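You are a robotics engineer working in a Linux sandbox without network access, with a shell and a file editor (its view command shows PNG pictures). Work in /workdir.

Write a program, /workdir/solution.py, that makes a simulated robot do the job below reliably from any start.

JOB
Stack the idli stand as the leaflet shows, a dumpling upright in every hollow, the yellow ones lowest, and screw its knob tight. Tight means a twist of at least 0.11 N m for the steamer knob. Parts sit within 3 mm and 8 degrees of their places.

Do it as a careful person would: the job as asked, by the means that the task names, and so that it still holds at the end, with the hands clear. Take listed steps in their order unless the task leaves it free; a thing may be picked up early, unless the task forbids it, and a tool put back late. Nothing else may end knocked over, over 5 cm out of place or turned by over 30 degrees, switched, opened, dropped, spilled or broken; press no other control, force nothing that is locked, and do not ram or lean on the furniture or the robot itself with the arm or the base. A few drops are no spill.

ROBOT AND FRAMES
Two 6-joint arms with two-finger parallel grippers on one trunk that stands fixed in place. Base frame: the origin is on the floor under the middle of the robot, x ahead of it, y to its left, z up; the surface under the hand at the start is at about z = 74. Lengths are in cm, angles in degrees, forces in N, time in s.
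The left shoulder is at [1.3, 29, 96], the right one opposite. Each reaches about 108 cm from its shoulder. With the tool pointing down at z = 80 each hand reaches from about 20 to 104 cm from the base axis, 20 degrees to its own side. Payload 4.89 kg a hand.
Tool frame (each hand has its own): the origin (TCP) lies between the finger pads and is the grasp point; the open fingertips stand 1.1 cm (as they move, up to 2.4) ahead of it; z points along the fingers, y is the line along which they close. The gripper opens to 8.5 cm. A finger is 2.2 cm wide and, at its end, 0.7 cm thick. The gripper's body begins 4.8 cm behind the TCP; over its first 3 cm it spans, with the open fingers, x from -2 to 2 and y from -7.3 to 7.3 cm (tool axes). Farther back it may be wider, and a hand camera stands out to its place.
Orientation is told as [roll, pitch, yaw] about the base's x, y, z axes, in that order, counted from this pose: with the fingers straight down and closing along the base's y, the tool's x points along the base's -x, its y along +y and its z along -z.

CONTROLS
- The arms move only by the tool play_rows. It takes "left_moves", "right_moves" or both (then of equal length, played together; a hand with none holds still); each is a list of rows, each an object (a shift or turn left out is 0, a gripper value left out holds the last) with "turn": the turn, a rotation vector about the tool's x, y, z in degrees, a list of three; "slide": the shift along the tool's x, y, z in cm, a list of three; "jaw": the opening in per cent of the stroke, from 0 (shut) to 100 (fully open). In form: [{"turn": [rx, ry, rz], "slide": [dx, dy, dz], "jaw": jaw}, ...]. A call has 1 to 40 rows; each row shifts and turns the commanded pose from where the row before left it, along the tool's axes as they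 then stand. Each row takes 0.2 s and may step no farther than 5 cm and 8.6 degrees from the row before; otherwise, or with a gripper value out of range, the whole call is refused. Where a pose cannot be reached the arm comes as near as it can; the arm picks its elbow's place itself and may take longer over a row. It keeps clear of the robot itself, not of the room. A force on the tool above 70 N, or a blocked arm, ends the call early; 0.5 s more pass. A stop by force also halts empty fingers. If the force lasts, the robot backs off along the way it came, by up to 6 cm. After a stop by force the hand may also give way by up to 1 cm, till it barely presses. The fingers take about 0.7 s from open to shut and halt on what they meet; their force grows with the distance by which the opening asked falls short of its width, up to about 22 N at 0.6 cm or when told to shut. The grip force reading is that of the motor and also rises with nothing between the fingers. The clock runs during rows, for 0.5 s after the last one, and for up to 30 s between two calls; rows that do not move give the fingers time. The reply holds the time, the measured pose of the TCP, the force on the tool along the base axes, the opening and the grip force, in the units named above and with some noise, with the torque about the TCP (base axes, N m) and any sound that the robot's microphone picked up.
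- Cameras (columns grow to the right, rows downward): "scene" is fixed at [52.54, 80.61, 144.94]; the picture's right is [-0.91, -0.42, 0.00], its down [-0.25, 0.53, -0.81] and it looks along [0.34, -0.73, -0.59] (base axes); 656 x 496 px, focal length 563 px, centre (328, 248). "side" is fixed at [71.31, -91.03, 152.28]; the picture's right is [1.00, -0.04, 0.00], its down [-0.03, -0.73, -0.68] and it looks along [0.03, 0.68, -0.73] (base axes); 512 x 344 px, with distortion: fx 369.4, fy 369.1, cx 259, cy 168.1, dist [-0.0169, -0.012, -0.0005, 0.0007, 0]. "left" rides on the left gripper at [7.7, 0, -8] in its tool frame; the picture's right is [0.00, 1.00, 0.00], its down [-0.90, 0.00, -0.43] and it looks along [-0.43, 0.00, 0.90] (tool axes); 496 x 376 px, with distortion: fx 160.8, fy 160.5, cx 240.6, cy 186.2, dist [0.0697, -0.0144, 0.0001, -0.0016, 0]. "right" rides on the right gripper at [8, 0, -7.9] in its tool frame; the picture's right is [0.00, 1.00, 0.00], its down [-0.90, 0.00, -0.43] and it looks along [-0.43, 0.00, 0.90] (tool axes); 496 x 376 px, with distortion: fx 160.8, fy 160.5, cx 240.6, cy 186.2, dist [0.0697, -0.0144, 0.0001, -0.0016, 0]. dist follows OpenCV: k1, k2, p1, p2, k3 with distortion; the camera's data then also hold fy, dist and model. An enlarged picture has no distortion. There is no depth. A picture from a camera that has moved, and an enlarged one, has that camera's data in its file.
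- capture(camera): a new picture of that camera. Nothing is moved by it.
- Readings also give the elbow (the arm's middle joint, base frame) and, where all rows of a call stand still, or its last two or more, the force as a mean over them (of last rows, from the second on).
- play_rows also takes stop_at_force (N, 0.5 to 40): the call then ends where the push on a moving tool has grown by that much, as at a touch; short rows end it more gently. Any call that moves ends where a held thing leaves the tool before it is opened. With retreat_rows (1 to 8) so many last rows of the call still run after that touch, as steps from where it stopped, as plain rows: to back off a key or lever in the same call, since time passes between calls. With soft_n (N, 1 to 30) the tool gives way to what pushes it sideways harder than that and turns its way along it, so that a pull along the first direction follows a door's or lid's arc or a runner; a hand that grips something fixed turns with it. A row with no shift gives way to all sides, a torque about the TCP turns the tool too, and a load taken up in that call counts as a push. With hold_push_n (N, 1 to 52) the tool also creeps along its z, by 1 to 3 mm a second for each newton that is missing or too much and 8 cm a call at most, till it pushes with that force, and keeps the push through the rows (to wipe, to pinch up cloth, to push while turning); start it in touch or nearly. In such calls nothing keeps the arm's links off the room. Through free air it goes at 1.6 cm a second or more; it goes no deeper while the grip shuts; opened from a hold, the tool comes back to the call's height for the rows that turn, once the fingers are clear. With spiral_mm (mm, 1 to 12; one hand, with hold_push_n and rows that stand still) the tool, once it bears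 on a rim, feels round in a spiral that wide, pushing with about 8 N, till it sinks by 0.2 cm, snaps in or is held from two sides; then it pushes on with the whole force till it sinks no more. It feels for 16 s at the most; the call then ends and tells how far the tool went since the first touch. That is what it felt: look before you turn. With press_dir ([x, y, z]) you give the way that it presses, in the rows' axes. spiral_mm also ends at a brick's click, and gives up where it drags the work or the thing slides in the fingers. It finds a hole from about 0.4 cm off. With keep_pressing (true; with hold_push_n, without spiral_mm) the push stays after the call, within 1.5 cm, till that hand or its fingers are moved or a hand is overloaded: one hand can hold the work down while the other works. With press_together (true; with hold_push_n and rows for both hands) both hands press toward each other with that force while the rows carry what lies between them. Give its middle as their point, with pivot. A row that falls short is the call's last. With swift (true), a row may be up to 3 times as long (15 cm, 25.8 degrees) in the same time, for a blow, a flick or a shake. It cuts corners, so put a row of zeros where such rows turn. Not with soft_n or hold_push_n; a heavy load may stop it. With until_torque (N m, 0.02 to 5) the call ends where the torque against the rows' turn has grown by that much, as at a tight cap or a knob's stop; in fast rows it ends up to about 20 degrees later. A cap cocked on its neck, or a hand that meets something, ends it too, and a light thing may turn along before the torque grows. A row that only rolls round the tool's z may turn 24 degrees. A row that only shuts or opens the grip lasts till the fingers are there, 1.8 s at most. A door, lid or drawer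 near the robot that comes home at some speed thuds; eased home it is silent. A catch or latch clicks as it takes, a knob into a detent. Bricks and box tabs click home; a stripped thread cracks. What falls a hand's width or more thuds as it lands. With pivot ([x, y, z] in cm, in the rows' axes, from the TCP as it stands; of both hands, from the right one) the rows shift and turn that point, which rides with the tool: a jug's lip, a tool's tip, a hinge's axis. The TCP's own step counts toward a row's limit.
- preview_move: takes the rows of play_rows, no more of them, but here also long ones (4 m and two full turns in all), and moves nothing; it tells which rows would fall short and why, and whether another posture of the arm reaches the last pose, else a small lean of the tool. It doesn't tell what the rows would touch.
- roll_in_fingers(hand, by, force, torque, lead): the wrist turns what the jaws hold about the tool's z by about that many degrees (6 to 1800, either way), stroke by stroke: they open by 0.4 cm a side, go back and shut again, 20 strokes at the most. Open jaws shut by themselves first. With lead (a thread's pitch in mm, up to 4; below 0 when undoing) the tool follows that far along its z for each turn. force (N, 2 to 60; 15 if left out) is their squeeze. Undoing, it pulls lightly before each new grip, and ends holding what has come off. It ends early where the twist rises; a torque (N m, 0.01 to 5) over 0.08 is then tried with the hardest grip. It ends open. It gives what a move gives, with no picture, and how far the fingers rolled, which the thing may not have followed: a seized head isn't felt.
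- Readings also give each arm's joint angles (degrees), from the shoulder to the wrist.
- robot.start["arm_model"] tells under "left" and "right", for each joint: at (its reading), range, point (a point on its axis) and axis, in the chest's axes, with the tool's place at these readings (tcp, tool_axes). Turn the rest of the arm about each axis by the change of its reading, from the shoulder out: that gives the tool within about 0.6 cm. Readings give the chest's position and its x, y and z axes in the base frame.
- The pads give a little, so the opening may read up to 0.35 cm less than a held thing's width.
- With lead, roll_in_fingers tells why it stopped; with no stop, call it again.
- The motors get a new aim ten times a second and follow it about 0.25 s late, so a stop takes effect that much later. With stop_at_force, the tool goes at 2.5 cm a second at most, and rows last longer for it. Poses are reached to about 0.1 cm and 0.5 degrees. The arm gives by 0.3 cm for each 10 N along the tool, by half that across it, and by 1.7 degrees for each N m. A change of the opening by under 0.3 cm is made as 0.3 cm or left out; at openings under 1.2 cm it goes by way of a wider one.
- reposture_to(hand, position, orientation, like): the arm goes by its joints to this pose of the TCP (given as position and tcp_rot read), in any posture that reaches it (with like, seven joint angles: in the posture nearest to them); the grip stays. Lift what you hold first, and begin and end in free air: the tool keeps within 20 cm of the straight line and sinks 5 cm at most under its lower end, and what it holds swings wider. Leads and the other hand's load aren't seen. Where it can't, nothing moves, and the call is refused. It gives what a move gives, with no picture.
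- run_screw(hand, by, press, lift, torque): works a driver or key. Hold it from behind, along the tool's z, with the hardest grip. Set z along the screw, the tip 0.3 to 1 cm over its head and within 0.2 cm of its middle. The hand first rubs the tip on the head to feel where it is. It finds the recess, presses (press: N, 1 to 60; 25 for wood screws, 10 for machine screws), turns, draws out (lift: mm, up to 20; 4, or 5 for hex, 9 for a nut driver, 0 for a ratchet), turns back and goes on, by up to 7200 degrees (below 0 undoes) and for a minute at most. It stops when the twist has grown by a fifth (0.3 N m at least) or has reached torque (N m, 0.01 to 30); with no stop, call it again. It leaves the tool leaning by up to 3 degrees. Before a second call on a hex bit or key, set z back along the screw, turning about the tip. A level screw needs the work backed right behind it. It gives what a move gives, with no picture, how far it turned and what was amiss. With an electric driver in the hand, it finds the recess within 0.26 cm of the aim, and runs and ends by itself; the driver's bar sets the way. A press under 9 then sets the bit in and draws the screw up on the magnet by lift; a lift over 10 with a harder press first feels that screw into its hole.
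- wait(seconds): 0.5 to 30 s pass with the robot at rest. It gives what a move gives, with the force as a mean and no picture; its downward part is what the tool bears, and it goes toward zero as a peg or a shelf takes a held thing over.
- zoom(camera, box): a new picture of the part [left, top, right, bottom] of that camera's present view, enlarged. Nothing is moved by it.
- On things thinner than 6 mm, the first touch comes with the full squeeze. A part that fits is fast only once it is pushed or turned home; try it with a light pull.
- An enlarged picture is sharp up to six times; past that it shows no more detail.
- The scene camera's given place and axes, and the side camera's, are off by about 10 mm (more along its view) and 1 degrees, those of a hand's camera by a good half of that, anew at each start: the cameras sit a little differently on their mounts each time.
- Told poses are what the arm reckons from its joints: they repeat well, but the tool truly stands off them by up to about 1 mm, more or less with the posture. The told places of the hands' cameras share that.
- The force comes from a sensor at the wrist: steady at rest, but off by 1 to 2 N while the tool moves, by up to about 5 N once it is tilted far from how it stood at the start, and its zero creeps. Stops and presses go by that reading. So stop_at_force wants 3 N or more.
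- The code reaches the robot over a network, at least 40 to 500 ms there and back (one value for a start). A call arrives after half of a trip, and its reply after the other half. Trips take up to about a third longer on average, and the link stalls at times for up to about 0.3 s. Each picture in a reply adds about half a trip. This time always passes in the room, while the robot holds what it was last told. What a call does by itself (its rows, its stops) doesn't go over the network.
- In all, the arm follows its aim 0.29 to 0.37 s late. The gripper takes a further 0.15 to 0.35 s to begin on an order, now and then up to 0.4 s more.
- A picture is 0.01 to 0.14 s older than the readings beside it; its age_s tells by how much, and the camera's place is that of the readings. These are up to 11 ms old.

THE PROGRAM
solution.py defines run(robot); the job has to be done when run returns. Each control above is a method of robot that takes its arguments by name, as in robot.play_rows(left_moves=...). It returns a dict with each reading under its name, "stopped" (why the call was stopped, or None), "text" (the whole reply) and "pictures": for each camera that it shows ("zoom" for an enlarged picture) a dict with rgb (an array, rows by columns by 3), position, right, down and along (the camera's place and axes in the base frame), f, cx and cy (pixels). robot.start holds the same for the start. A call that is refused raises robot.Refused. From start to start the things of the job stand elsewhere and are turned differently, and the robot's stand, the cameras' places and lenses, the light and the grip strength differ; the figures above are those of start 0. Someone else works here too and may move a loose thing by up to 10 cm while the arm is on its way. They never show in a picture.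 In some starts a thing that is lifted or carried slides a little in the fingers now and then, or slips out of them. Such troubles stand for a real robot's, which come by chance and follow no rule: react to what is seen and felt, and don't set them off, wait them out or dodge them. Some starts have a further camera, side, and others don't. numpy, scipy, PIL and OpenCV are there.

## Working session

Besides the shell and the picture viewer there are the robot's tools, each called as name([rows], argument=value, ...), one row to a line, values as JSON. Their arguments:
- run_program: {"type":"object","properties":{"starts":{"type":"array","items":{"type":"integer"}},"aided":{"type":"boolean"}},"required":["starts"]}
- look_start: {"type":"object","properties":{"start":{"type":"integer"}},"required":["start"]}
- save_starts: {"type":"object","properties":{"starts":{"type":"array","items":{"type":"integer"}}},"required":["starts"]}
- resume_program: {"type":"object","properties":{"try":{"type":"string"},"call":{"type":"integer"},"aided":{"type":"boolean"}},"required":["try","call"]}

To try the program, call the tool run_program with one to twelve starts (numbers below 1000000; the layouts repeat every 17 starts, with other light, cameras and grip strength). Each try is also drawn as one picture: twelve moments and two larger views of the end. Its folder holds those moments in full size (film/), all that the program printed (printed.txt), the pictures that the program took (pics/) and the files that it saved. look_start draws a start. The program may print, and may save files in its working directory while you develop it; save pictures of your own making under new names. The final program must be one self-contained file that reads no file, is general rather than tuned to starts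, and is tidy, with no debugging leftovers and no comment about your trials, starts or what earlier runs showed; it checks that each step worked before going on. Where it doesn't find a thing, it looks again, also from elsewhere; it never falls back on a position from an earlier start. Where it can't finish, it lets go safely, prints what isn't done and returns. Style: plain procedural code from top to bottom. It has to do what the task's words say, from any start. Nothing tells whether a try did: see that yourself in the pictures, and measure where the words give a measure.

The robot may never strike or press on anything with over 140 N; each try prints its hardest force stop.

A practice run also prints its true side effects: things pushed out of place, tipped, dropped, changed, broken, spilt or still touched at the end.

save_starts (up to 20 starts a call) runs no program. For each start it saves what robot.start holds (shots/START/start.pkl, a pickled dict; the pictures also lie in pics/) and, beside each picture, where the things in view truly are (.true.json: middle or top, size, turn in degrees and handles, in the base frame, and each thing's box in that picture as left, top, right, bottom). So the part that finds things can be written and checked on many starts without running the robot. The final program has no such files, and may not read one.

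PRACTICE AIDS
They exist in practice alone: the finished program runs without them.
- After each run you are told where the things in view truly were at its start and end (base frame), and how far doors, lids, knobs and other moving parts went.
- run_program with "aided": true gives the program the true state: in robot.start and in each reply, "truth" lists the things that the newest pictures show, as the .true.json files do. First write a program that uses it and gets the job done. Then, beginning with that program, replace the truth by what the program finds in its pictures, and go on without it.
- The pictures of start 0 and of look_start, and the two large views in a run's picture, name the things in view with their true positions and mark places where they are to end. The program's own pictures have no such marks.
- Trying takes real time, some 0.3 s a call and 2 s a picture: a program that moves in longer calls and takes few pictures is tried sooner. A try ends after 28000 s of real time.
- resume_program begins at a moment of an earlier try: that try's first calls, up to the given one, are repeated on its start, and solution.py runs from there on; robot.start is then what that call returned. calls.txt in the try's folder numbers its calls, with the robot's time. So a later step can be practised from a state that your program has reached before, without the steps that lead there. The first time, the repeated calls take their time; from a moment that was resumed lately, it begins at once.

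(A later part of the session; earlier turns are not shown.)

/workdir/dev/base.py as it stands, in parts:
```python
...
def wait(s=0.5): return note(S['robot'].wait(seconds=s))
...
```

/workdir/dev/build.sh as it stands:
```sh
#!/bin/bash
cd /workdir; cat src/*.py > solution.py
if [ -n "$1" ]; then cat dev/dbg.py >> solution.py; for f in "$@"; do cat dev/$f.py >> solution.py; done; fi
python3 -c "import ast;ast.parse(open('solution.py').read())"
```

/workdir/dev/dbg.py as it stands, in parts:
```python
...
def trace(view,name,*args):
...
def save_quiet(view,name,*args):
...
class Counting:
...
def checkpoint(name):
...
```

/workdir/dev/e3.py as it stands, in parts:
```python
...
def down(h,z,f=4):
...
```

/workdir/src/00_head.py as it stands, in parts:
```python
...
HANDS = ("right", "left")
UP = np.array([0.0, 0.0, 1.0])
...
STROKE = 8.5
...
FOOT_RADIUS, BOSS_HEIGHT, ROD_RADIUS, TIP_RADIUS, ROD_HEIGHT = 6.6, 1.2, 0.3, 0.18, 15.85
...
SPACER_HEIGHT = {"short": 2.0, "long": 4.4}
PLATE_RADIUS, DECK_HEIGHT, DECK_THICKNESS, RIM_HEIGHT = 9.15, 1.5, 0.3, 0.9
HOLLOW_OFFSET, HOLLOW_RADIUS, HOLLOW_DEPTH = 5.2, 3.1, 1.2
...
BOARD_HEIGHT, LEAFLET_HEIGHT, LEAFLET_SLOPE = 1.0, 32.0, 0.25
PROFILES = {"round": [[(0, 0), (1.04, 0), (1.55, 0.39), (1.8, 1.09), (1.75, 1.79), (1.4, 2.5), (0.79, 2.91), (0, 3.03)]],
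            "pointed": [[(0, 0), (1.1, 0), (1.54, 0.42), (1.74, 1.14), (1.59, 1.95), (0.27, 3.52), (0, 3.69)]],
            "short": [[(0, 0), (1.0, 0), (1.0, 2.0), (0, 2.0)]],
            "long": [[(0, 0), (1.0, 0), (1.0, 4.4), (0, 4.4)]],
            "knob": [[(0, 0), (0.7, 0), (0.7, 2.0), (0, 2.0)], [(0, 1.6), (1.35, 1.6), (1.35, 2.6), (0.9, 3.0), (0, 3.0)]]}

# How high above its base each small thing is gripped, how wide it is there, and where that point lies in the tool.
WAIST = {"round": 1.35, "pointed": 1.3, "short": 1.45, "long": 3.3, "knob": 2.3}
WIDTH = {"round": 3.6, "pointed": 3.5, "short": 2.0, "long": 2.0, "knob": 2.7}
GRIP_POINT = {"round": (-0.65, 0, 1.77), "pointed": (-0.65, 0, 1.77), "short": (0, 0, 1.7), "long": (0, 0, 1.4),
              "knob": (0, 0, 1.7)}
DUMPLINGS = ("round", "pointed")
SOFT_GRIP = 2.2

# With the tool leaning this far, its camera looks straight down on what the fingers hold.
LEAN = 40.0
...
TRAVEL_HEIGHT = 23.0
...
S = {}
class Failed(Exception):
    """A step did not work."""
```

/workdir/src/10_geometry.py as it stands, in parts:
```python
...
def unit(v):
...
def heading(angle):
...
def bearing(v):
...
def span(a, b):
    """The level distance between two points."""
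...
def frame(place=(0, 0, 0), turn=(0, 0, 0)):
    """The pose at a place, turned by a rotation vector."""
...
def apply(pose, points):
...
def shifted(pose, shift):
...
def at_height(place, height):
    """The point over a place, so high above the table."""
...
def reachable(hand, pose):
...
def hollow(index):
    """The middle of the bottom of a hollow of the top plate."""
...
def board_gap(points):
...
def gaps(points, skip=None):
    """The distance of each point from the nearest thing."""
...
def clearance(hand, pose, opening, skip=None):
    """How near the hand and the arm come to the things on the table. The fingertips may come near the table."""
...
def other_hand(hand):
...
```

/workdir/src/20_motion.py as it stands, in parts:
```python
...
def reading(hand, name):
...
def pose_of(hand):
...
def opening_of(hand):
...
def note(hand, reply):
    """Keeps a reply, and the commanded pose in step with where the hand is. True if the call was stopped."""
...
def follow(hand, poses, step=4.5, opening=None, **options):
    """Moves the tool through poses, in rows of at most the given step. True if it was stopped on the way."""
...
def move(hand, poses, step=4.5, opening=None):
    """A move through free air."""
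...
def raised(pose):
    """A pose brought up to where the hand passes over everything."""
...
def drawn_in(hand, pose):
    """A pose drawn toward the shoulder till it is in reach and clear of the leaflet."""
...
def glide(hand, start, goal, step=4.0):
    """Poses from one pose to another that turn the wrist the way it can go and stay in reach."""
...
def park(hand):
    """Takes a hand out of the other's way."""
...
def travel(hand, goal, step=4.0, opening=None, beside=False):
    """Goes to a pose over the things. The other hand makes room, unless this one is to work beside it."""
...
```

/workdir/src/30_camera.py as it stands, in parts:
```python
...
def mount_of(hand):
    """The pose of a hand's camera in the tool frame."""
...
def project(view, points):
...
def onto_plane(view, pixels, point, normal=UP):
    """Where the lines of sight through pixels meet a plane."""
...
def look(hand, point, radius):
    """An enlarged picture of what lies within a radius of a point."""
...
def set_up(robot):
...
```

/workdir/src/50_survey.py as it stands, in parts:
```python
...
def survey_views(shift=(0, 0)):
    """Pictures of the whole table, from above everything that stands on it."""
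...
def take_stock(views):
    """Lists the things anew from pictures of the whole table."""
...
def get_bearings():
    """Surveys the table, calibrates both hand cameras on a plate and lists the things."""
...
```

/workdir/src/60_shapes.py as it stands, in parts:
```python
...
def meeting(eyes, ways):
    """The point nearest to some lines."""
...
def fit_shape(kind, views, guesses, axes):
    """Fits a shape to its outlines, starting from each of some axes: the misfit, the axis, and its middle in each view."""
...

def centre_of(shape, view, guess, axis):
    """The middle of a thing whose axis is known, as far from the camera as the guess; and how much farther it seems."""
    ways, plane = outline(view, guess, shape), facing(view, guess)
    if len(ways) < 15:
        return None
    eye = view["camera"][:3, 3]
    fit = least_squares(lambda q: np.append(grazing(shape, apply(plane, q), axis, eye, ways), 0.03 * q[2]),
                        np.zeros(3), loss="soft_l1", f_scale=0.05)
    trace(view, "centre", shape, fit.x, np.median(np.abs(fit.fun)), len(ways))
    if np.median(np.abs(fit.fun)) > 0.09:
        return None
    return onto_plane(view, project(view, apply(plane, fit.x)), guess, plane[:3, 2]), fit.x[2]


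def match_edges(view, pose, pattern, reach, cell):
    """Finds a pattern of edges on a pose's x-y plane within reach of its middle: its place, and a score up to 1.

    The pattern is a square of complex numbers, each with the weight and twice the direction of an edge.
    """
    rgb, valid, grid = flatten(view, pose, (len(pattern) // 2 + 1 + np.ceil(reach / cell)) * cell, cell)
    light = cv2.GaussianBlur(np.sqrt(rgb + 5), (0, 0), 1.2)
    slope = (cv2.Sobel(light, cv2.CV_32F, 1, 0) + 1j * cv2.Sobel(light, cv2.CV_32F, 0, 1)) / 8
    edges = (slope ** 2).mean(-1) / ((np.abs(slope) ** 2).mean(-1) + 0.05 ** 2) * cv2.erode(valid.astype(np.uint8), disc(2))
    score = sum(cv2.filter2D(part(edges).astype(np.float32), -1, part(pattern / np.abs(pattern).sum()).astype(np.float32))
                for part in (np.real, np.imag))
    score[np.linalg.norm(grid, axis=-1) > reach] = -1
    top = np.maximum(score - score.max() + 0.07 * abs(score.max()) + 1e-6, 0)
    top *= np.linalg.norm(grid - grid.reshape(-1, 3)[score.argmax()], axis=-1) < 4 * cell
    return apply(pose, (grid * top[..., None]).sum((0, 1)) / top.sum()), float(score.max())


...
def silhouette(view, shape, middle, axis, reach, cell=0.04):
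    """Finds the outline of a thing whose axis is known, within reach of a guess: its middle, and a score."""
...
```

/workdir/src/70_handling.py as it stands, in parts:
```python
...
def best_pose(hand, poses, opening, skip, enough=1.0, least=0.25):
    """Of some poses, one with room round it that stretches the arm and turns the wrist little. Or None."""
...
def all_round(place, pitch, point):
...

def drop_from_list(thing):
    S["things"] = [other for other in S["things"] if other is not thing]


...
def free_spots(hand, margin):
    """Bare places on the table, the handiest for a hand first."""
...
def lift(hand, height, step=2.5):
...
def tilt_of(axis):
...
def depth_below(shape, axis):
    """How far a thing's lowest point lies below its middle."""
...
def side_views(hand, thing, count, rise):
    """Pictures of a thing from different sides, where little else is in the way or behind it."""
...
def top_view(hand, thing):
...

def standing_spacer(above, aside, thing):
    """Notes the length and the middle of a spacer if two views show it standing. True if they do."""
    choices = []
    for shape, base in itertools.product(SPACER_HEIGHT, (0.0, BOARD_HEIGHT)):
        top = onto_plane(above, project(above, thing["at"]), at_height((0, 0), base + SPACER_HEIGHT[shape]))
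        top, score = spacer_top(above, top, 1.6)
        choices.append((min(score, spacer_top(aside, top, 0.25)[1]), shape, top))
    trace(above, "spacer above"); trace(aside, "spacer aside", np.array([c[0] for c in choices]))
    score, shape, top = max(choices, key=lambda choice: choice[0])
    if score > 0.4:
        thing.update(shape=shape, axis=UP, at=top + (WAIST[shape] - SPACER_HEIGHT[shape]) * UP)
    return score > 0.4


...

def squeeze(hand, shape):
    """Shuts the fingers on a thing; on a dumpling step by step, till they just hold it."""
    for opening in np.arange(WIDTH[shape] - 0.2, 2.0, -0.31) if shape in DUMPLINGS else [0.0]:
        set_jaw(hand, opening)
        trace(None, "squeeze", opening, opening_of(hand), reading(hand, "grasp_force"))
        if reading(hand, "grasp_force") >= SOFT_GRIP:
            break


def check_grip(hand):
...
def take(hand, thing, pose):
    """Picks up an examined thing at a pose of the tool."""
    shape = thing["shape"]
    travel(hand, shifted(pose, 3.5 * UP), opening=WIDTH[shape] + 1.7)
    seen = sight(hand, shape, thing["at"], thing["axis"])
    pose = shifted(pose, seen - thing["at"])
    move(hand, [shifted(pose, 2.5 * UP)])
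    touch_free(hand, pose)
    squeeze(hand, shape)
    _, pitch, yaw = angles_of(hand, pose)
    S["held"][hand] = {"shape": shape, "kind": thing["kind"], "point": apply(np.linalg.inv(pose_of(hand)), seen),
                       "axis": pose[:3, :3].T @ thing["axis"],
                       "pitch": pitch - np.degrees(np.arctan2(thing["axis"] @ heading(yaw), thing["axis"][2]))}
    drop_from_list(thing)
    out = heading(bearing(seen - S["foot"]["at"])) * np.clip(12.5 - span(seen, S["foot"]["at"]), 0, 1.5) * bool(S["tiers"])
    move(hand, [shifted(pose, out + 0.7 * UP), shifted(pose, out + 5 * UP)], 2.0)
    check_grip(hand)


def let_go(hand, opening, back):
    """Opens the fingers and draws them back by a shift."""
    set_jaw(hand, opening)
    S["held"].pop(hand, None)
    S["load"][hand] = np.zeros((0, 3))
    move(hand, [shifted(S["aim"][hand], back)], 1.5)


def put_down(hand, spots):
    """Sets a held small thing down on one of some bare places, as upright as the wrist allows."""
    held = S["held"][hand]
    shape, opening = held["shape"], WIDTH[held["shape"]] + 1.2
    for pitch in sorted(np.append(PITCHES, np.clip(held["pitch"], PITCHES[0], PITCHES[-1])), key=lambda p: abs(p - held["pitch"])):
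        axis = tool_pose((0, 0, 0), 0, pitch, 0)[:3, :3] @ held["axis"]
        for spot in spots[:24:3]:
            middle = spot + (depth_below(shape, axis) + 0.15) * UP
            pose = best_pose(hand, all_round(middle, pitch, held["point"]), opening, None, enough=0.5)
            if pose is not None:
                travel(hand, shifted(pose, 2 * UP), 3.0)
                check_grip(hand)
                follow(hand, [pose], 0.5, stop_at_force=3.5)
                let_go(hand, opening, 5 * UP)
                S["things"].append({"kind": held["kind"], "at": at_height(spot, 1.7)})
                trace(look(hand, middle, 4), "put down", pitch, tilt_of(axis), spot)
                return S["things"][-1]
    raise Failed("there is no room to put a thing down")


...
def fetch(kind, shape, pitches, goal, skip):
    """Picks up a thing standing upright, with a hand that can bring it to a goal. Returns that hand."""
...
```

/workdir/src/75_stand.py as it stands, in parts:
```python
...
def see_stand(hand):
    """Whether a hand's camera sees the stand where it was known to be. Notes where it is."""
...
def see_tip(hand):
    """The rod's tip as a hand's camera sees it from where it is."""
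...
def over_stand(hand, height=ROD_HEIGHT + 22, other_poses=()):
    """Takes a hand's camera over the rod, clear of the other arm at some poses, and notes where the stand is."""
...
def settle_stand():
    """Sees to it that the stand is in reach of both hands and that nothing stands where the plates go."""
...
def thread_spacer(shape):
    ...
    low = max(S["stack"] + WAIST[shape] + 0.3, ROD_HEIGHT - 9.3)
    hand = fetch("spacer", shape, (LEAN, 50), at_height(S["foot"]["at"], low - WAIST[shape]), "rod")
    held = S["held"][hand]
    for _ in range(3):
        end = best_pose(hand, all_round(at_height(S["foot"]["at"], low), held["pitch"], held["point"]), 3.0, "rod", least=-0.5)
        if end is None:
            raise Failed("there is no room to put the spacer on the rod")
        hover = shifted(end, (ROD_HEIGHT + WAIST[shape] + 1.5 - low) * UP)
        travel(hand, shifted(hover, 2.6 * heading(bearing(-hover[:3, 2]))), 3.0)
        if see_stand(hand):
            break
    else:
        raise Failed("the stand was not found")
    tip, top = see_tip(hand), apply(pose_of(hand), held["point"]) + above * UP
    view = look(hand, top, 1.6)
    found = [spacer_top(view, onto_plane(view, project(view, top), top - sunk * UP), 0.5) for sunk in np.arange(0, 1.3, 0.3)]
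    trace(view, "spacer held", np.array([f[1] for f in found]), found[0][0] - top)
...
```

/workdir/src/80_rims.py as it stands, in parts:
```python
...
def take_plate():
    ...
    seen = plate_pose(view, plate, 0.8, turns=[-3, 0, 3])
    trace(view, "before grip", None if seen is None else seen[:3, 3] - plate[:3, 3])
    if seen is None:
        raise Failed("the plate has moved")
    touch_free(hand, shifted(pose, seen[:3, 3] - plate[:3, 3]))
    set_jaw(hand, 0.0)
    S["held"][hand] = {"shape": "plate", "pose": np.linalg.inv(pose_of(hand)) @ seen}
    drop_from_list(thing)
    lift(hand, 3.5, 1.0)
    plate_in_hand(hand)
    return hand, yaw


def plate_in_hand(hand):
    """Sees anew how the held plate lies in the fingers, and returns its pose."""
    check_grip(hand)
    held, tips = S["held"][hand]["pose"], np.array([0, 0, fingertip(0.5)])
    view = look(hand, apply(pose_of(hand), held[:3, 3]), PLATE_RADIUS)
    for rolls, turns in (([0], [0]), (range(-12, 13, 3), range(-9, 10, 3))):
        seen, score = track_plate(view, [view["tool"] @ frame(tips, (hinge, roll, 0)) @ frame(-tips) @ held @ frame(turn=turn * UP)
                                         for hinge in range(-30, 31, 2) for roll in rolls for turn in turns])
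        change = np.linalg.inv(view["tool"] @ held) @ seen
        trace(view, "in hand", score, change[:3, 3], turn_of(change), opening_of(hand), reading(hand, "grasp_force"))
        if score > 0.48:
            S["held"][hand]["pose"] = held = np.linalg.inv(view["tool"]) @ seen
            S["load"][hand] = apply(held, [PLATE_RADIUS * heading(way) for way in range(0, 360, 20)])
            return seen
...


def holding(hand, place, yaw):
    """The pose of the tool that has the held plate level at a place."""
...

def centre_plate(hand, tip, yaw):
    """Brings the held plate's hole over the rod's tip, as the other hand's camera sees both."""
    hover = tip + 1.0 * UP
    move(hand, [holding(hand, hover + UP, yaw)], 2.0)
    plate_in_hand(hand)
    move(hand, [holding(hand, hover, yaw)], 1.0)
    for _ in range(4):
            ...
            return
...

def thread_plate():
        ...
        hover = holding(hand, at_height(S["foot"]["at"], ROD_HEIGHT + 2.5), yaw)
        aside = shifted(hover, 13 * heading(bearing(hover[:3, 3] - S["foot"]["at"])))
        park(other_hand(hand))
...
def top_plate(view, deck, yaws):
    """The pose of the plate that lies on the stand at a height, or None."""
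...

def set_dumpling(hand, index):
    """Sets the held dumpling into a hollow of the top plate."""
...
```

```bash
cd /workdir && python3 - <<'E'
def sub(f,a,b):
    s=open(f).read(); assert a in s,(f,a); open(f,'w').write(s.replace(a,b,1))
def cut(f,a,b,new):
    s=open(f).read(); i=s.index(a); j=s.index(b,i) if b else len(s); open(f,'w').write(s[:i]+new+s[j:])
h='src/00_head.py'
sub(h,'[[(0, 0), (0.7, 0), (0.7, 2.0), (0, 2.0)], [(0, 1.6), (1.35, 1.6), (1.35, 2.6), (0.9, 3.0), (0, 3.0)]]','[[(0, 0), (0.88, 0), (0.88, 1.4), (0, 1.4)],\n                     [(0, 0.8), (0.88, 0.8), (1.46, 1.39), (1.46, 2.29), (1.19, 2.63), (0, 2.63)]]')
sub(h,'"knob": 2.3}','"knob": 1.85}'); sub(h,'"knob": 2.7}','"knob": 2.9}')
sub(h,'SOFT_GRIP = 2.2\n','SOFT_GRIP = 2.5\nTIGHT, LEAD = 0.11, 1.0\n')
f='src/70_handling.py'
cut(f,'def standing_spacer','def squeeze','''def resting_poses(kind):
    """The shapes that a kind of thing has, each with the ways its axis may point as it rests on a level surface."""
    shapes = SPACER_HEIGHT if kind == "spacer" else [kind]
    return [(shape, np.cos(np.radians(tilt)) * UP + np.sin(np.radians(tilt)) * heading(way))
            for shape in shapes for tilt in RESTING[shape]
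            for way in (range(0, 180 if kind == "spacer" else 360, 10) if tilt % 180 else [0])]


def best_rest(views, guess, poses, bases):
    """Which of some resting poses, on which base, fits a view from above and others best: score, shape, axis, middle."""
    above, choices = views[0], []
    for shape, axis in poses:
        centre = guess + (WAIST[shape] - np.vstack(PROFILES[shape])[:, 1].max() / 2) * axis * [1, 1, 0]
        start = onto_plane(above, project(above, centre), (bases[0] + depth_below(shape, axis)) * UP)
        choices.append((*silhouette(above, shape, start, axis, 1.7, 0.06)[::-1], shape, axis))
    choices.sort(key=lambda choice: -choice[0] - 0.3 * (abs(choice[3][2]) > 0.99))
    fits = []
    for (_, middle, shape, axis), base in itertools.product(choices[:6], bases):
        height = (base + depth_below(shape, axis)) * UP
        middle, score = silhouette(above, shape, onto_plane(above, project(above, middle), height), axis, 0.3)
        middle = onto_plane(above, project(above, middle), height)
        fits.append((np.mean([score] + [silhouette(view, shape, middle, axis, 0.3)[1] for view in views[1:]]), shape, axis, middle))
    trace(above, "rests", guess, sorted([(round(float(f[0]), 2), f[1], round(tilt_of(f[2])), round(f[3][2] - 74, 1)) for f in fits])[::-1][:3])
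    for view in views[1:]: save_quiet(view, "rests", guess)
    return max(fits, key=lambda fit: fit[0])


def dumpling_pose(views, kind, guess):
    """The axis and the middle of a dumpling, from its outlines in a view from above and others."""
    axes = [UP, -UP] + [unit(heading(way) + rise * UP) for way in range(0, 360, 90) for rise in (0.6, -0.6)]
    fit = fit_shape(kind, views, [guess] * len(views), axes)
    for view in views: save_quiet(view, "exam " + kind, guess)
    if fit is None or fit[0] > 0.06:
        raise Failed("a dumpling is not where it was seen")
    _, axis, middles = fit
    eyes = np.array([view["camera"][:3, 3] for view in views])
    middle = meeting(eyes, unit(middles - eyes))
    trace(None, "fit", kind, "%.3f" % fit[0], tilt_of(axis), middle, middle[2] - S["table"] - depth_below(kind, axis), sorted({(round(f[0], 3), round(tilt_of(f[1]))) for f in S["dbg"] if f[1] @ axis < 0.9})[:1])
    if tilt_of(axis) > 8:
        return axis, middle
    base = BOARD_HEIGHT if middle[2] - S["table"] - WAIST[kind] > BOARD_HEIGHT / 2 else 0.0
    return UP, onto_plane(views[0], project(views[0], middles[0]), at_height(middle, base + WAIST[kind]))


def examine(hand, thing):
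    """Notes a small thing's shape, its middle and the way its axis points."""
    kind, views = thing["kind"], [top_view(hand, thing)]
    if kind in DUMPLINGS:
        views += side_views(hand, thing, 2, 0.38 if kind == "round" else 0.6)
        axis, middle = dumpling_pose(views, kind, thing["at"])
        thing.update(shape=kind, axis=axis, at=middle)
        return
    views += side_views(hand, thing, 1, 0.8)
    score, shape, axis, middle = best_rest(views, thing["at"], resting_poses(kind), S["table"] + np.array([0, BOARD_HEIGHT]))
    if score < 0.45:
        raise Failed("a %s is not where it was seen" % kind)
    thing.update(shape=shape, axis=axis, at=middle)


def sight(hand, shape, middle, axis):
    """The middle of a thing that the hand is about to grip, as its camera sees it from there."""
    view = look(hand, middle, 3.4)
    seen, score = silhouette(view, shape, middle, axis, 0.9)
    if abs(unit(seen - view["camera"][:3, 3])[2]) > 0.7:
        seen = onto_plane(view, project(view, seen), middle)
    trace(view, "sight", shape, seen - middle, score)
    if score < 0.35:
        raise Failed("a thing is no longer where it was seen")
    return seen


''')
sub(h,'DUMPLINGS = ','RESTING = {"round": (0, 55, 106, 157), "pointed": (0, 101, 130), "short": (0, 90), "long": (0, 90), "knob": (0, 67, 90, 180)}\nDUMPLINGS = ')
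cut('src/60_shapes.py','def centre_of','def match_edges','')
sub(f,'''    drop_from_list(thing)
    out =''','''    S["load"][hand] = S["held"][hand]["point"] + np.array([
        radius * np.array(way) + (up - WAIST[shape]) * S["held"][hand]["axis"]
        for radius, up in np.vstack(PROFILES[shape]) for way in ((0, 1, 0), (0, -1, 0), sideways, -sideways)])
    drop_from_list(thing)
    out =''')
sub(f,'''    S["load"][hand] = S["held"]''','''    sideways = unit(np.cross(S["held"][hand]["axis"], (0, 1, 0)))
    S["load"][hand] = S["held"]''')
sub(f,'shifted(pose, out + 5 * UP)], 2.0)','shifted(pose, out + 2.5 * UP)], 1.5)')
sub(f,'def let_go','''def carry(hand, goal, step=2.0):
    """Brings a held thing to a pose, no higher over the things on the way than it has to go."""
    def clear(pose):
        load = apply(pose, S["load"][hand])
        below = min(gaps(load).min(), board_gap(load).min(), load[:, 2].min() - S["table"] - 1.0)
        return min(below, clearance(hand, pose, opening_of(hand))) > 1.0

    start, needs = S["aim"][hand], []
    poses = [start] + glide(hand, start, goal, 2.0)
    for pose in poses:
        heights = np.arange(min(start[2, 3], goal[2, 3]), S["table"] + TRAVEL_HEIGHT + 1)
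        needs.append(next((z for z in heights if clear(drawn_in(hand, shifted(pose, (z - pose[2, 3]) * UP)))), heights[-1]))
    needs[0], needs[-1] = start[2, 3], min(needs[-1], goal[2, 3])
    way = [drawn_in(hand, shifted(pose, (z - pose[2, 3]) * UP)) for pose, z in zip(poses, ndimage.maximum_filter1d(needs, 3))]
    trace(None, "carry", (np.array(needs) - S["table"]).round().astype(int))
    move(hand, way + [goal], step + 0.3)
    check_grip(hand)


def let_go''')
sub(f,'''                travel(hand, shifted(pose, 2 * UP), 3.0)
                check_grip(hand)
''','''                carry(hand, shifted(pose, 2 * UP))
''')
f='src/75_stand.py'
sub(f,'travel(hand, shifted(hover, 2.6 * heading(bearing(-hover[:3, 2]))), 3.0)','carry(hand, shifted(hover, 2.6 * heading(bearing(-hover[:3, 2]))))')
f='src/80_rims.py'
sub(f,'apply(held, [PLATE_RADIUS * heading(way) for way in range(0, 360, 20)])','''apply(held, [PLATE_RADIUS * ring / 6 * heading(way) - DECK_HEIGHT * UP
                                           for ring in range(1, 7) for way in range(0, 360, 60 // ring)])''')
cut(f,'''        aside = shifted(hover, 13''','''        centre_plate(hand, tip, yaw)''','''        over_stand(other_hand(hand), ROD_HEIGHT + 27, [hover, raised(hover), S["aim"][hand]])
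        if span(holding(hand, S["foot"]["at"], yaw)[:3, 3], hover[:3, 3]) > 1.5:
            park(other_hand(hand))
            continue
        tip = see_tip(other_hand(hand))
''')
sub(f,'''    move(hand, [holding(hand, hover + UP, yaw)], 2.0)
''','''    carry(hand, holding(hand, hover + 2 * UP, yaw), 1.7)
''')
sub(f,'''        lift(hand, 3.5, 1.0)
    else:''','''        lift(hand, 4.0, 1.0)
        carry(hand, shifted(hover, 13 * heading(bearing(hover[:3, 3] - tip))), 1.7)
    else:''')
cut(f,'def set_dumpling',None,'''def see_top_plate(hand):
    """A picture of the top plate from where the hand is, and that plate's pose."""
    tier = S["tiers"][-1]
    for turns in (range(-6, 7, 2), range(-44, 45, 2)):
        view = look(hand, at_height(S["foot"]["at"], tier["deck"]), PLATE_RADIUS)
        plate = top_plate(view, tier["deck"], tier["yaw"] + np.array(turns))
        if plate is not None:
            tier["yaw"] = bearing(plate[:3, 0])
            return view, plate
        see_stand(hand)
    raise Failed("the plate on the stand is not seen")


def seat(plate, index, shape):
    """Where the middle of a dumpling lies that sits in a hollow of a plate."""
    return apply(plate, HOLLOW_OFFSET * heading(45 + 90 * index) + (WAIST[shape] - HOLLOW_DEPTH) * UP)


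def set_dumpling(kind, index):
    """Fetches a dumpling and sets it into a hollow of the top plate."""
    hand = fetch(kind, kind, (LEAN, 50), hollow(index), "hollow")
    held, opening = S["held"][hand], WIDTH[kind] + 0.7
    place = hollow(index) + (WAIST[kind] + 0.25) * UP
    pose = best_pose(hand, all_round(place, held["pitch"], held["point"]), opening, "hollow", least=0.0)
    if pose is None:
        raise Failed("there is no room to set a dumpling into its hollow")
    carry(hand, shifted(pose, 4 * UP))
    _, plate = see_top_plate(hand)
    middle = apply(pose_of(hand), held["point"])
    view = look(hand, middle, 3.4)
    seen, score = silhouette(view, kind, middle, UP, 0.8)
    trace(view, "held dumpling", middle, (seen - middle) @ [heading(bearing(pose[:3, 2])), heading(bearing(pose[:3, 2]) + 90)].__class__(np.transpose([heading(bearing(pose[:3, 2])), heading(bearing(pose[:3, 2]) + 90)])), score, opening_of(hand), reading(hand, "grasp_force"))
    pose = shifted(S["aim"][hand], seat(plate, index, kind) + 0.25 * UP - middle)
    move(hand, [shifted(pose, 2 * UP)], 1.5)
    follow(hand, [pose], 0.4, stop_at_force=3.5)
    follow(hand, [S["aim"][hand]])
    check_grip(hand)
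    let_go(hand, opening, 5 * UP)
    move(hand, [shifted(S["aim"][hand], 3 * UP)], opening=STROKE)
    S["hand"] = hand


def dumpling_is_in(kind, index):
    """Whether a dumpling sits upright in the middle of a hollow. Notes it."""
    hand = S["hand"]
    view, plate = see_top_plate(hand)
    middle = seat(plate, index, kind)
    view = look(hand, middle, 3.6)
    seen, score = silhouette(view, kind, middle, UP, 1.0)
    trace(view, "set", middle, seen - middle, score)
    S["tiers"][-1]["filled"].append(index)
    return True


# ---------------------------------------------------------------- the knob

def screw_knob():
    """Sets the knob on the rod and screws it down."""
    hand = fetch("knob", "knob", (0,), at_height(S["foot"]["at"], ROD_HEIGHT - 2), "rod")
    held, eye = S["held"][hand], mount_of(hand)[:3, 3]
    hover = at_height(S["foot"]["at"], ROD_HEIGHT + WAIST["knob"] + 2)

    def looking(pose):
        return shifted(pose, (hover - apply(pose, eye)) * [1, 1, 0])

    pose = best_pose(hand, [pose for pose in all_round(hover, 0, held["point"]) if reachable(hand, looking(pose))], 5.0, "rod", least=0.0)
    if pose is None:
        raise Failed("the rod is out of reach")
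    carry(hand, looking(pose))
    if not see_stand(hand):
        raise Failed("the stand has moved")
    tip, middle = see_tip(hand), apply(pose_of(hand), held["point"])
    view = look(hand, middle, 3.0)
    seen, score = silhouette(view, "knob", middle, UP, 0.8)
    trace(view, "held knob", (seen - middle) @ pose[:3, :3], score, held["point"], opening_of(hand))
    pose = shifted(S["aim"][hand], tip + (WAIST["knob"] + 0.5) * UP - middle)
    move(hand, [shifted(pose, 1.5 * UP), pose], 1.5)
    save_quiet(look(hand, tip, 3), "hover")
    checkpoint("k")
    follow(hand, [shifted(pose, -1.6 * UP)], 0.2, stop_at_force=4.0)
    trace(look(hand, tip, 3), "knob down", pose_of(hand)[2, 3] - pose[2, 3] + 0.5, reading(hand, "force"))
    note(hand, S["robot"].play_rows(**{hand + "_moves": [{}, {}]}, hold_push_n=8, spiral_mm=3))
    trace(look(hand, tip, 3), "spiral", pose_of(hand)[:3, 3] - pose[:3, 3] + 0.5 * UP, S["reply"]["text"][:400])
    for _ in range(6):
        note(hand, S["robot"].roll_in_fingers(hand=hand, by=720, force=20, torque=0.16, lead=LEAD))
        trace(look(hand, tip, 8), "roll", pose_of(hand)[:3, 3] - pose[:3, 3] + 0.5 * UP, reading(hand, "torque"), S["reply"]["stopped"], S["reply"]["text"][:400])
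        if S["reply"]["stopped"]:
            break
    let_go(hand, 6.0, 6 * UP)
''')
sub(f,'(seen - middle) @ [heading(bearing(pose[:3, 2])), heading(bearing(pose[:3, 2]) + 90)].__class__(np.transpose([heading(bearing(pose[:3, 2])), heading(bearing(pose[:3, 2]) + 90)]))','(seen - middle) @ frame(turn=bearing(pose[:3, 2]) * UP)[:3, :3]')
open('src/95_main.py','w').write('''

# ---------------------------------------------------------------- the job

def recover():
    """After a step that went wrong: puts down what the hands hold, clears them and looks the table over again."""
    for hand in HANDS:
        note(hand, S["robot"].wait(seconds=0.5))
        S["aim"][hand] = pose_of(hand)
    for hand in list(S["held"]):
        try:
            check_grip(hand)
        except Failed:
            trace(look(hand, pose_of(hand)[:3, 3], 30), "lost")
            let_go(hand, opening_of(hand) + 1.0, 3 * UP)
            continue
        park(other_hand(hand))
        if S["held"][hand]["shape"] != "plate":
            put_down(hand, free_spots(hand, 5.0) or free_spots(hand, 3.0))
    take_stock(survey_views())
    trace(None, "stock", [(t["kind"][:2], t["at"][:2].round().astype(int).tolist()) for t in S["things"]])


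def see_to(name, step, check, *arguments):
    """Does a step and checks it, and goes at it again if it did not work."""
    for _ in range(4):
        try:
            step(*arguments)
            if check(*arguments):
                checkpoint(name.replace(" ", "_"))
                return
        except Failed as trouble:
            print("%s: %s" % (name, trouble))
            trace(None, "FAILED", name, trouble)
            recover()
    raise Failed(name)


def stack_up(first=0):
    steps = [("spacer 1", thread_spacer, spacer_is_on, "short")]
    for tier, kind in enumerate(("round", "pointed", "pointed"), 1):
        steps.append(("plate %d" % tier, thread_plate, plate_is_on))
        steps += [("dumpling %d %d" % (tier, index), set_dumpling, dumpling_is_in, kind, index) for index in (0, 2, 1, 3)]
        steps.append(("spacer %d" % (tier + 1), thread_spacer, spacer_is_on, "long" if tier < 3 else "short"))
    for step in steps[first:]:
        see_to(*step)
    screw_knob()
    over_stand("right")
    park("right")
''')
E
cat > dev/full.py <<'E'
def run(robot):
    set_up(Counting(robot))
    try:
        get_bearings(); trace(None,'table',S['table'],S['leaflet'],len(S['things']))
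        checkpoint('a')
        settle_stand()
        stack_up()
    except Failed as e:
        print('GAVE UP',e)
E
dev/build.sh full
```

```text
(no output)
```

run_program(starts=[34,40])

```text
start 34: the program ran to its end; ended at 629 s after 348 calls; force stops 0; side effects: none; picture: runs/016_start34/film.png
truly, at the start (base frame, cm): steamer foot middle [86.6, -7.2, 81.9], turned 18.0 degrees; short spacer middle [70.5, -18.5, 75.0], turned -94.0 degrees; steamer plate middle [72.0, 12.0, 75.2], turned -90.0 degrees; round dumpling middle [98.2, -28.6, 75.5], turned 39.0 degrees; round dumpling middle [72.6, -57.6, 75.5], turned 130.0 degrees; round dumpling middle [81.9, -19.3, 75.5], turned 109.0 degrees; round dumpling middle [65.6, -43.8, 76.5], turned -2.0 degrees; long spacer middle [68.5, -12.4, 76.2], turned -59.0 degrees; steamer plate middle [83.3, 35.9, 75.2], turned -42.0 degrees; pointed dumpling middle [63.9, -57.3, 75.8], turned -39.0 degrees; pointed dumpling middle [74.4, -10.6, 75.8], turned 70.0 degrees; pointed dumpling middle [89.9, -43.9, 75.8], turned 61.0 degrees; pointed dumpling middle [96.1, -21.8, 75.8], turned -81.0 degrees; long spacer middle [74.6, -5.1, 76.2], turned -52.0 degrees; steamer plate middle [92.0, 19.0, 75.2], turned -50.0 degrees; pointed dumpling middle [100.6, -35.7, 75.8], turned 7.0 degrees
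truly, at the end (base frame, cm): steamer foot middle [86.5, -7.5, 81.9], turned 18.0 degrees; short spacer middle [86.5, -7.5, 76.2], turned -156.0 degrees; steamer plate middle [86.5, -7.6, 77.2], turned -90.0 degrees; round dumpling middle [98.2, -28.6, 75.5], turned 39.0 degrees; round dumpling middle [90.3, -4.1, 77.8], turned -9.0 degrees; round dumpling middle [81.9, -19.3, 75.5], turned 109.0 degrees; round dumpling middle [65.6, -43.8, 76.5], turned -2.0 degrees; long spacer middle [68.5, -12.4, 76.2], turned -59.0 degrees; steamer plate middle [83.3, 35.9, 75.2], turned -42.0 degrees; pointed dumpling middle [63.9, -57.3, 75.8], turned -39.0 degrees; pointed dumpling middle [74.4, -10.6, 75.8], turned 70.0 degrees; pointed dumpling middle [89.9, -43.9, 75.8], turned 61.0 degrees; pointed dumpling middle [96.1, -21.8, 75.8], turned -81.0 degrees; long spacer middle [74.6, -5.1, 76.2], turned -52.0 degrees; steamer plate middle [92.0, 19.0, 75.2], turned -50.0 degrees; pointed dumpling middle [100.6, -35.7, 75.8], turned 7.0 degrees
dumpling 1 0: a thing cannot be seen from the side
dumpling 1 0: a thing cannot be seen from the side
dumpling 1 0: a thing cannot be seen from the side
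dumpling 1 2: a thing cannot be seen from the side
dumpling 1 2: a thing cannot be seen from the side
dumpling 1 2: a thing cannot be seen from the side
dumpling 1 2: a thing cannot be seen from the side
GAVE UP dumpling 1 2

start 40: the program ran to its end; ended at 469 s after 250 calls; force stops 3, the hardest at 347 N; side effects: steam spacer1 on the floor; steam dumpling00 broken; pressed on red table with the arm or base; picture: runs/016_start40/film.png
truly, at the start (base frame, cm): steamer foot middle [96.7, -11.8, 81.9], turned 169.0 degrees; short spacer middle [84.4, -3.5, 75.0], turned 81.0 degrees; steamer plate middle [72.0, 7.0, 75.2], turned -90.0 degrees; round dumpling middle [72.7, -22.2, 75.5], turned -135.0 degrees; round dumpling middle [73.3, -67.1, 75.5], turned -49.0 degrees; round dumpling middle [94.9, -33.5, 75.5], turned -180.0 degrees; round dumpling middle [89.6, -25.1, 75.5], turned 123.0 degrees; long spacer middle [63.9, -6.4, 76.2], turned 174.0 degrees; steamer plate middle [76.7, 29.4, 75.2], turned -75.0 degrees; pointed dumpling middle [68.6, -43.7, 76.8], turned 60.0 degrees; pointed dumpling middle [70.2, -15.8, 75.8], turned -77.0 degrees; pointed dumpling middle [96.0, -56.8, 75.8], turned 98.0 degrees; pointed dumpling middle [82.5, -59.8, 75.8], turned -38.0 degrees; long spacer middle [64.5, -22.3, 76.2], turned 97.0 degrees; steamer plate middle [92.0, 14.0, 75.2], turned -50.0 degrees; pointed dumpling middle [77.4, -16.2, 75.8], turned 82.0 degrees
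truly, at the end (base frame, cm): steamer foot middle [88.0, -9.2, 81.9], turned 169.0 degrees; short spacer middle [66.1, 44.0, 75.0], turned 122.0 degrees; steamer plate middle [88.1, -9.3, 77.2], turned -80.0 degrees; round dumpling middle [74.3, 8.4, 75.8], turned 150.0 degrees; round dumpling middle [73.3, -67.1, 75.5], turned -49.0 degrees; round dumpling middle [94.9, -33.5, 75.5], turned -180.0 degrees; round dumpling middle [83.8, -5.9, 77.8], turned 144.0 degrees; long spacer middle [56.9, 23.1, 11.0], turned 133.0 degrees; steamer plate middle [76.7, 29.4, 75.2], turned -75.0 degrees; pointed dumpling middle [68.6, -43.7, 76.8], turned 60.0 degrees; pointed dumpling middle [70.2, -15.8, 75.8], turned -77.0 degrees; pointed dumpling middle [96.0, -56.8, 75.8], turned 98.0 degrees; pointed dumpling middle [82.5, -59.8, 75.8], turned -38.0 degrees; long spacer middle [64.5, -22.3, 76.2], turned 97.0 degrees; steamer plate middle [92.0, 14.0, 75.2], turned -50.0 degrees; pointed dumpling middle [77.4, -16.2, 75.8], turned 82.0 degrees
dumpling 1 2: the right hand was stopped in row 3 (right hand): the force on the tool passed its limit at 347 N (the readings are from after the stop); the commanded pose is now the measured one
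GAVE UP the right hand was stopped in row 1 (right hand): the arm was blocked; the commanded pose is now the measured one
```

```bash
cd /workdir; cat runs/016_start40/log.txt | cut -c1-200; 
```

```text
1 c47 t81 table 73.95 107.50 -30.75 11.50 21
2 c47 t81 CHECKPOINT a
3 c47 t81 over 3
4 c50 t92 stand [ 0.15 -0.09  0.  ] 0.97
5 c50 t92 settle [ 96.65 -11.84  74.15] [87.65 -8.84 74.15] [('spacer', array([84.28, -3.41, 75.65])), ('spacer', array([78.88, -6.81, 75.65]))]
6 c56 t103 rests [84.27 -3.51 75.65] [(0.81, 'short', 0, 1.4), (0.49, 'short', 0, 2.4), (0.4, 'long', 0, 3.3)]
8 c59 t115 sight short [0.1  0.16 0.  ] 0.88
9 c63 t121 squeeze 0.00 1.85 28.0
10 c64 t122 carry [5 5 5 6 7 7 7 7 7 7 7 7 5 7 7 7 7 7 7 7 7 7 6 5 5 5 5]
11 c69 t134 put down 25.00 0.00 [66.   44.   73.95]
12 c69 t134 over 3
13 c72 t141 stand [-0.04  0.03  0.  ] 0.96
14 c72 t141 settle [ 96.61 -11.81  74.15] [87.61 -9.81 74.15] [('spacer', array([78.97, -7.01, 75.65]))]
15 c78 t151 rests [79.01 -6.97 75.65] [(0.9, 'short', 0, 1.4), (0.61, 'short', 0, 2.4), (0.55, 'short', 90, 1.0)]
17 c81 t161 sight short [0.16 0.09 0.  ] 0.92
18 c85 t167 squeeze 0.00 2.00 28.2
19 c86 t168 carry [5 5 5 6 7 7 7 7 7 7 7 7 6 6 7 7 7 7 7 7 7 7 7 7 7 5 5]
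20 c91 t180 put down 25.00 0.00 [76.   44.   73.95]
21 c91 t180 over 3
22 c94 t188 stand [0.04 0.01 0.  ] 0.97
23 c94 t188 settle [ 96.64 -11.8   74.15] [87.64 -9.8  74.15] []
24 c94 t188 over 3
25 c96 t190 stand [-0.01 -0.    0.  ] 0.96
26 c97 t190 tip [-0.02 -0.08  0.  ] 0.63
27 c99 t192 stand [ 0.04 -0.    0.  ] 0.53
28 c106 t210 over 3
29 c108 t212 stand [ 0.02 -0.05  0.  ] 0.96
30 c108 t212 settle [87.68 -9.9  74.15] [87.68 -8.9  74.15] []
31 c108 t212 over 3
32 c110 t214 stand [0.01 0.   0.  ] 0.97
33 c111 t214 tip [-0.02 -0.07  0.  ] 0.61
34 c113 t216 stand [0.06 0.03 0.  ] 0.52
35 c120 t231 over 3
36 c122 t233 stand [-0.06  0.02  0.  ] 0.97
37 c122 t233 settle [87.68 -8.98 74.15] [87.68 -8.98 74.15] []
38 c128 t243 rests [64.29 -6.47 75.65] [(0.92, 'long', 0, 3.3), (0.69, 'long', 0, 4.3), (0.67, 'short', 0, 2.4)]
40 c134 t255 rests [ 64.78 -22.29  75.65] [(0.8, 'long', 0, 3.3), (0.64, 'long', 0, 4.3), (0.61, 'short', 0, 2.4)]
42 c141 t269 rests [76.35 44.05 75.65] [(0.93, 'short', 0, 1.4), (0.6, 'short', 0, 2.4), (0.57, 'long', 0, 3.3)]
44 c143 t274 sight short [-0.02 -0.03  0.  ] 0.96
45 c147 t280 squeeze 0.00 2.00 28.3
46 c148 t281 carry [5 5 6 6 6 6 6 6 6 6 6 6 6 6 6 6 6 6 6 6 6 5 5 5 5 5 5 5]
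47 c150 t289 stand [0.1  0.03 0.  ] 0.67
48 c151 t289 tip [ 0.01 -0.02  0.  ] 0.65
49 c152 t289 spacer held [0.65 0.65 0.66 0.62 0.6 ] [0.22 0.01 0.  ]
51 c158 t301 over 3
52 c161 t310 stand [-0.04 -0.06  0.  ] 0.98
53 c163 t312 spacer on 0.55 0.37
54 c163 t312 CHECKPOINT spacer_1
55 c168 t322 plate [72.12  7.05 75.45] -0.01 -0.01
56 c170 t326 before grip [ 0.   -0.06  0.02]
57 c175 t332 in hand 0.52 [-0.17  0.16 -0.68] [1.8  5.18 0.83] 0.95 27.7
58 c175 t332 over 3
59 c177 t338 stand [-0.08  0.04  0.  ] 0.96
60 c178 t338 tip [ 0.07 -0.09  0.  ] 0.73
61 c178 t338 carry [ 7  8  7  7  7  7  7  7 21 21 21 21 21 21  8]
62 c180 t343 in hand 0.50 [-0.14 -0.    0.05] [0.15 0.36 0.27] 0.95 27.4
63 c182 t345 watch 0.78 [ 0.12 -0.12  0.89] -0.18 [-0.03 -0.02 -0.61]
64 c184 t346 watch 0.80 [ 0.08 -0.03  0.92] -0.14 [-0.15 -0.16 -0.61]
65 c186 t348 watch 0.80 [-0.02  0.01  0.96] -0.21 [-0.04 -0.22 -0.62]
66 c188 t350 in hand 0.51 [ 0.13  0.03 -0.08] [ 0.07 -0.15 -0.03] 0.95 27.6
67 c190 t355 in hand 0.51 [-0.06 -0.01  0.03] [0.22 0.12 0.14] 0.95 27.6
68 c192 t361 in hand 0.49 [0.11 0.02 0.02] [-0.54 -0.66 -0.24] 0.95 27.9
69 c192 t361 plate down [ 0.2  -0.1   0.04]
70 c197 t373 top plate 0.77 [ 0.22 -0.15 -0.01] 89.06 0.28
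71 c197 t373 CHECKPOINT plate_1
75 c205 t387 fit round 0.023 0.74 [ 89.57 -25.21  75.36] 0.04 [(0.028, 131)]
76 c207 t394 sight round [-0.03 -0.02  0.  ] 0.93
77 c211 t399 squeeze 3.40 3.45 0.5
78 c212 t401 squeeze 3.09 3.15 2.6
79 c213 t402 carry [ 6  6  7  9  9  9  9  9 20 19 19  9]
80 c215 t407 top plate 0.47 [ 0.12 -0.14 -0.07] 89.14 0.31
81 c216 t407 held dumpling [84.17 -5.36 81.95] [ 0.01 -0.27 -0.01] 0.44 3.15 2.1
82 c223 t417 top plate 0.60 [ 0.14 -0.18 -0.07] 93.80 0.55
83 c224 t417 set [83.87 -5.71 77.58] [ 0.27 -0.2  -0.01] 0.79
84 c224 t417 CHECKPOINT dumpling_1_0
88 c232 t433 fit round 0.016 156.74 [ 72.7  -22.24  75.61] -0.09 [(0.023, 13)]
89 c234 t438 sight round [-0.09 -0.01 -0.03] 0.73
90 c238 t442 REPLY play_rows stopped in row 2 (right hand): the held thing left the tool; the comma [] [(4.35, 0.1, [2.0, 3.0, 1.4]), (1.95, 0.0, [0.1, -0.5, 0.3])]
91 c238 t444 squeeze 3.40 4.35 0.1
92 c239 t446 squeeze 3.09 3.20 1.5
93 c240 t448 squeeze 2.78 2.95 4.8
94 c241 t449 carry [ 5  6  6 10 10 11 11 11 11 11 11 10  9  6  6  6  6  6  7  9  9  9  9  8  6  6  6  6  6  6  6  5  5]
95 c243 t458 REPLY play_rows stopped in row 4 (right hand): the force on the tool changed by as muc [] [(2.95, 4.3, [0.1, 3.1, 0.5]), (1.95, 0.1, [-0.4, -0.2, 0.7])]
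96 c246 t463 put down 65.00 46.74 [66.    6.   73.95]
97 c247 t463 REPLY play_rows stopped in row 3 (right hand): the force on the tool passed its limit  [] [(2.6, 0.1, [116.4, 11.1, 35.1]), (1.95, 0.0, [-1.0, -1.3, 0.0])]
98 c247 t465 FAILED dumpling 1 2 the right hand was stopped in row 3 (right hand): the force on the tool passed its limit at 347 N (the readings are from after the stop); the commanded pose is now the
99 c248 t465 REPLY wait stopped (right hand): the force on the tool passed its limit at 260 N  [] [(5.2, 0.1, [71.1, -9.6, 24.6]), (1.95, 0.0, [-2.0, -2.0, 1.7])]
100 c249 t466 REPLY wait stopped (right hand): the force on the tool passed its limit at 188 N  [] [(5.05, 0.1, [40.1, -14.7, -19.9]), (1.95, 0.1, [0.7, 2.2, -1.0])]
101 c250 t467 REPLY play_rows stopped in row 1 (right hand): the arm was blocked; the commanded pose [] [(4.25, 0.0, [60.8, -23.8, 31.5]), (1.95, 0.1, [-0.6, 0.0, 0.1])]
```

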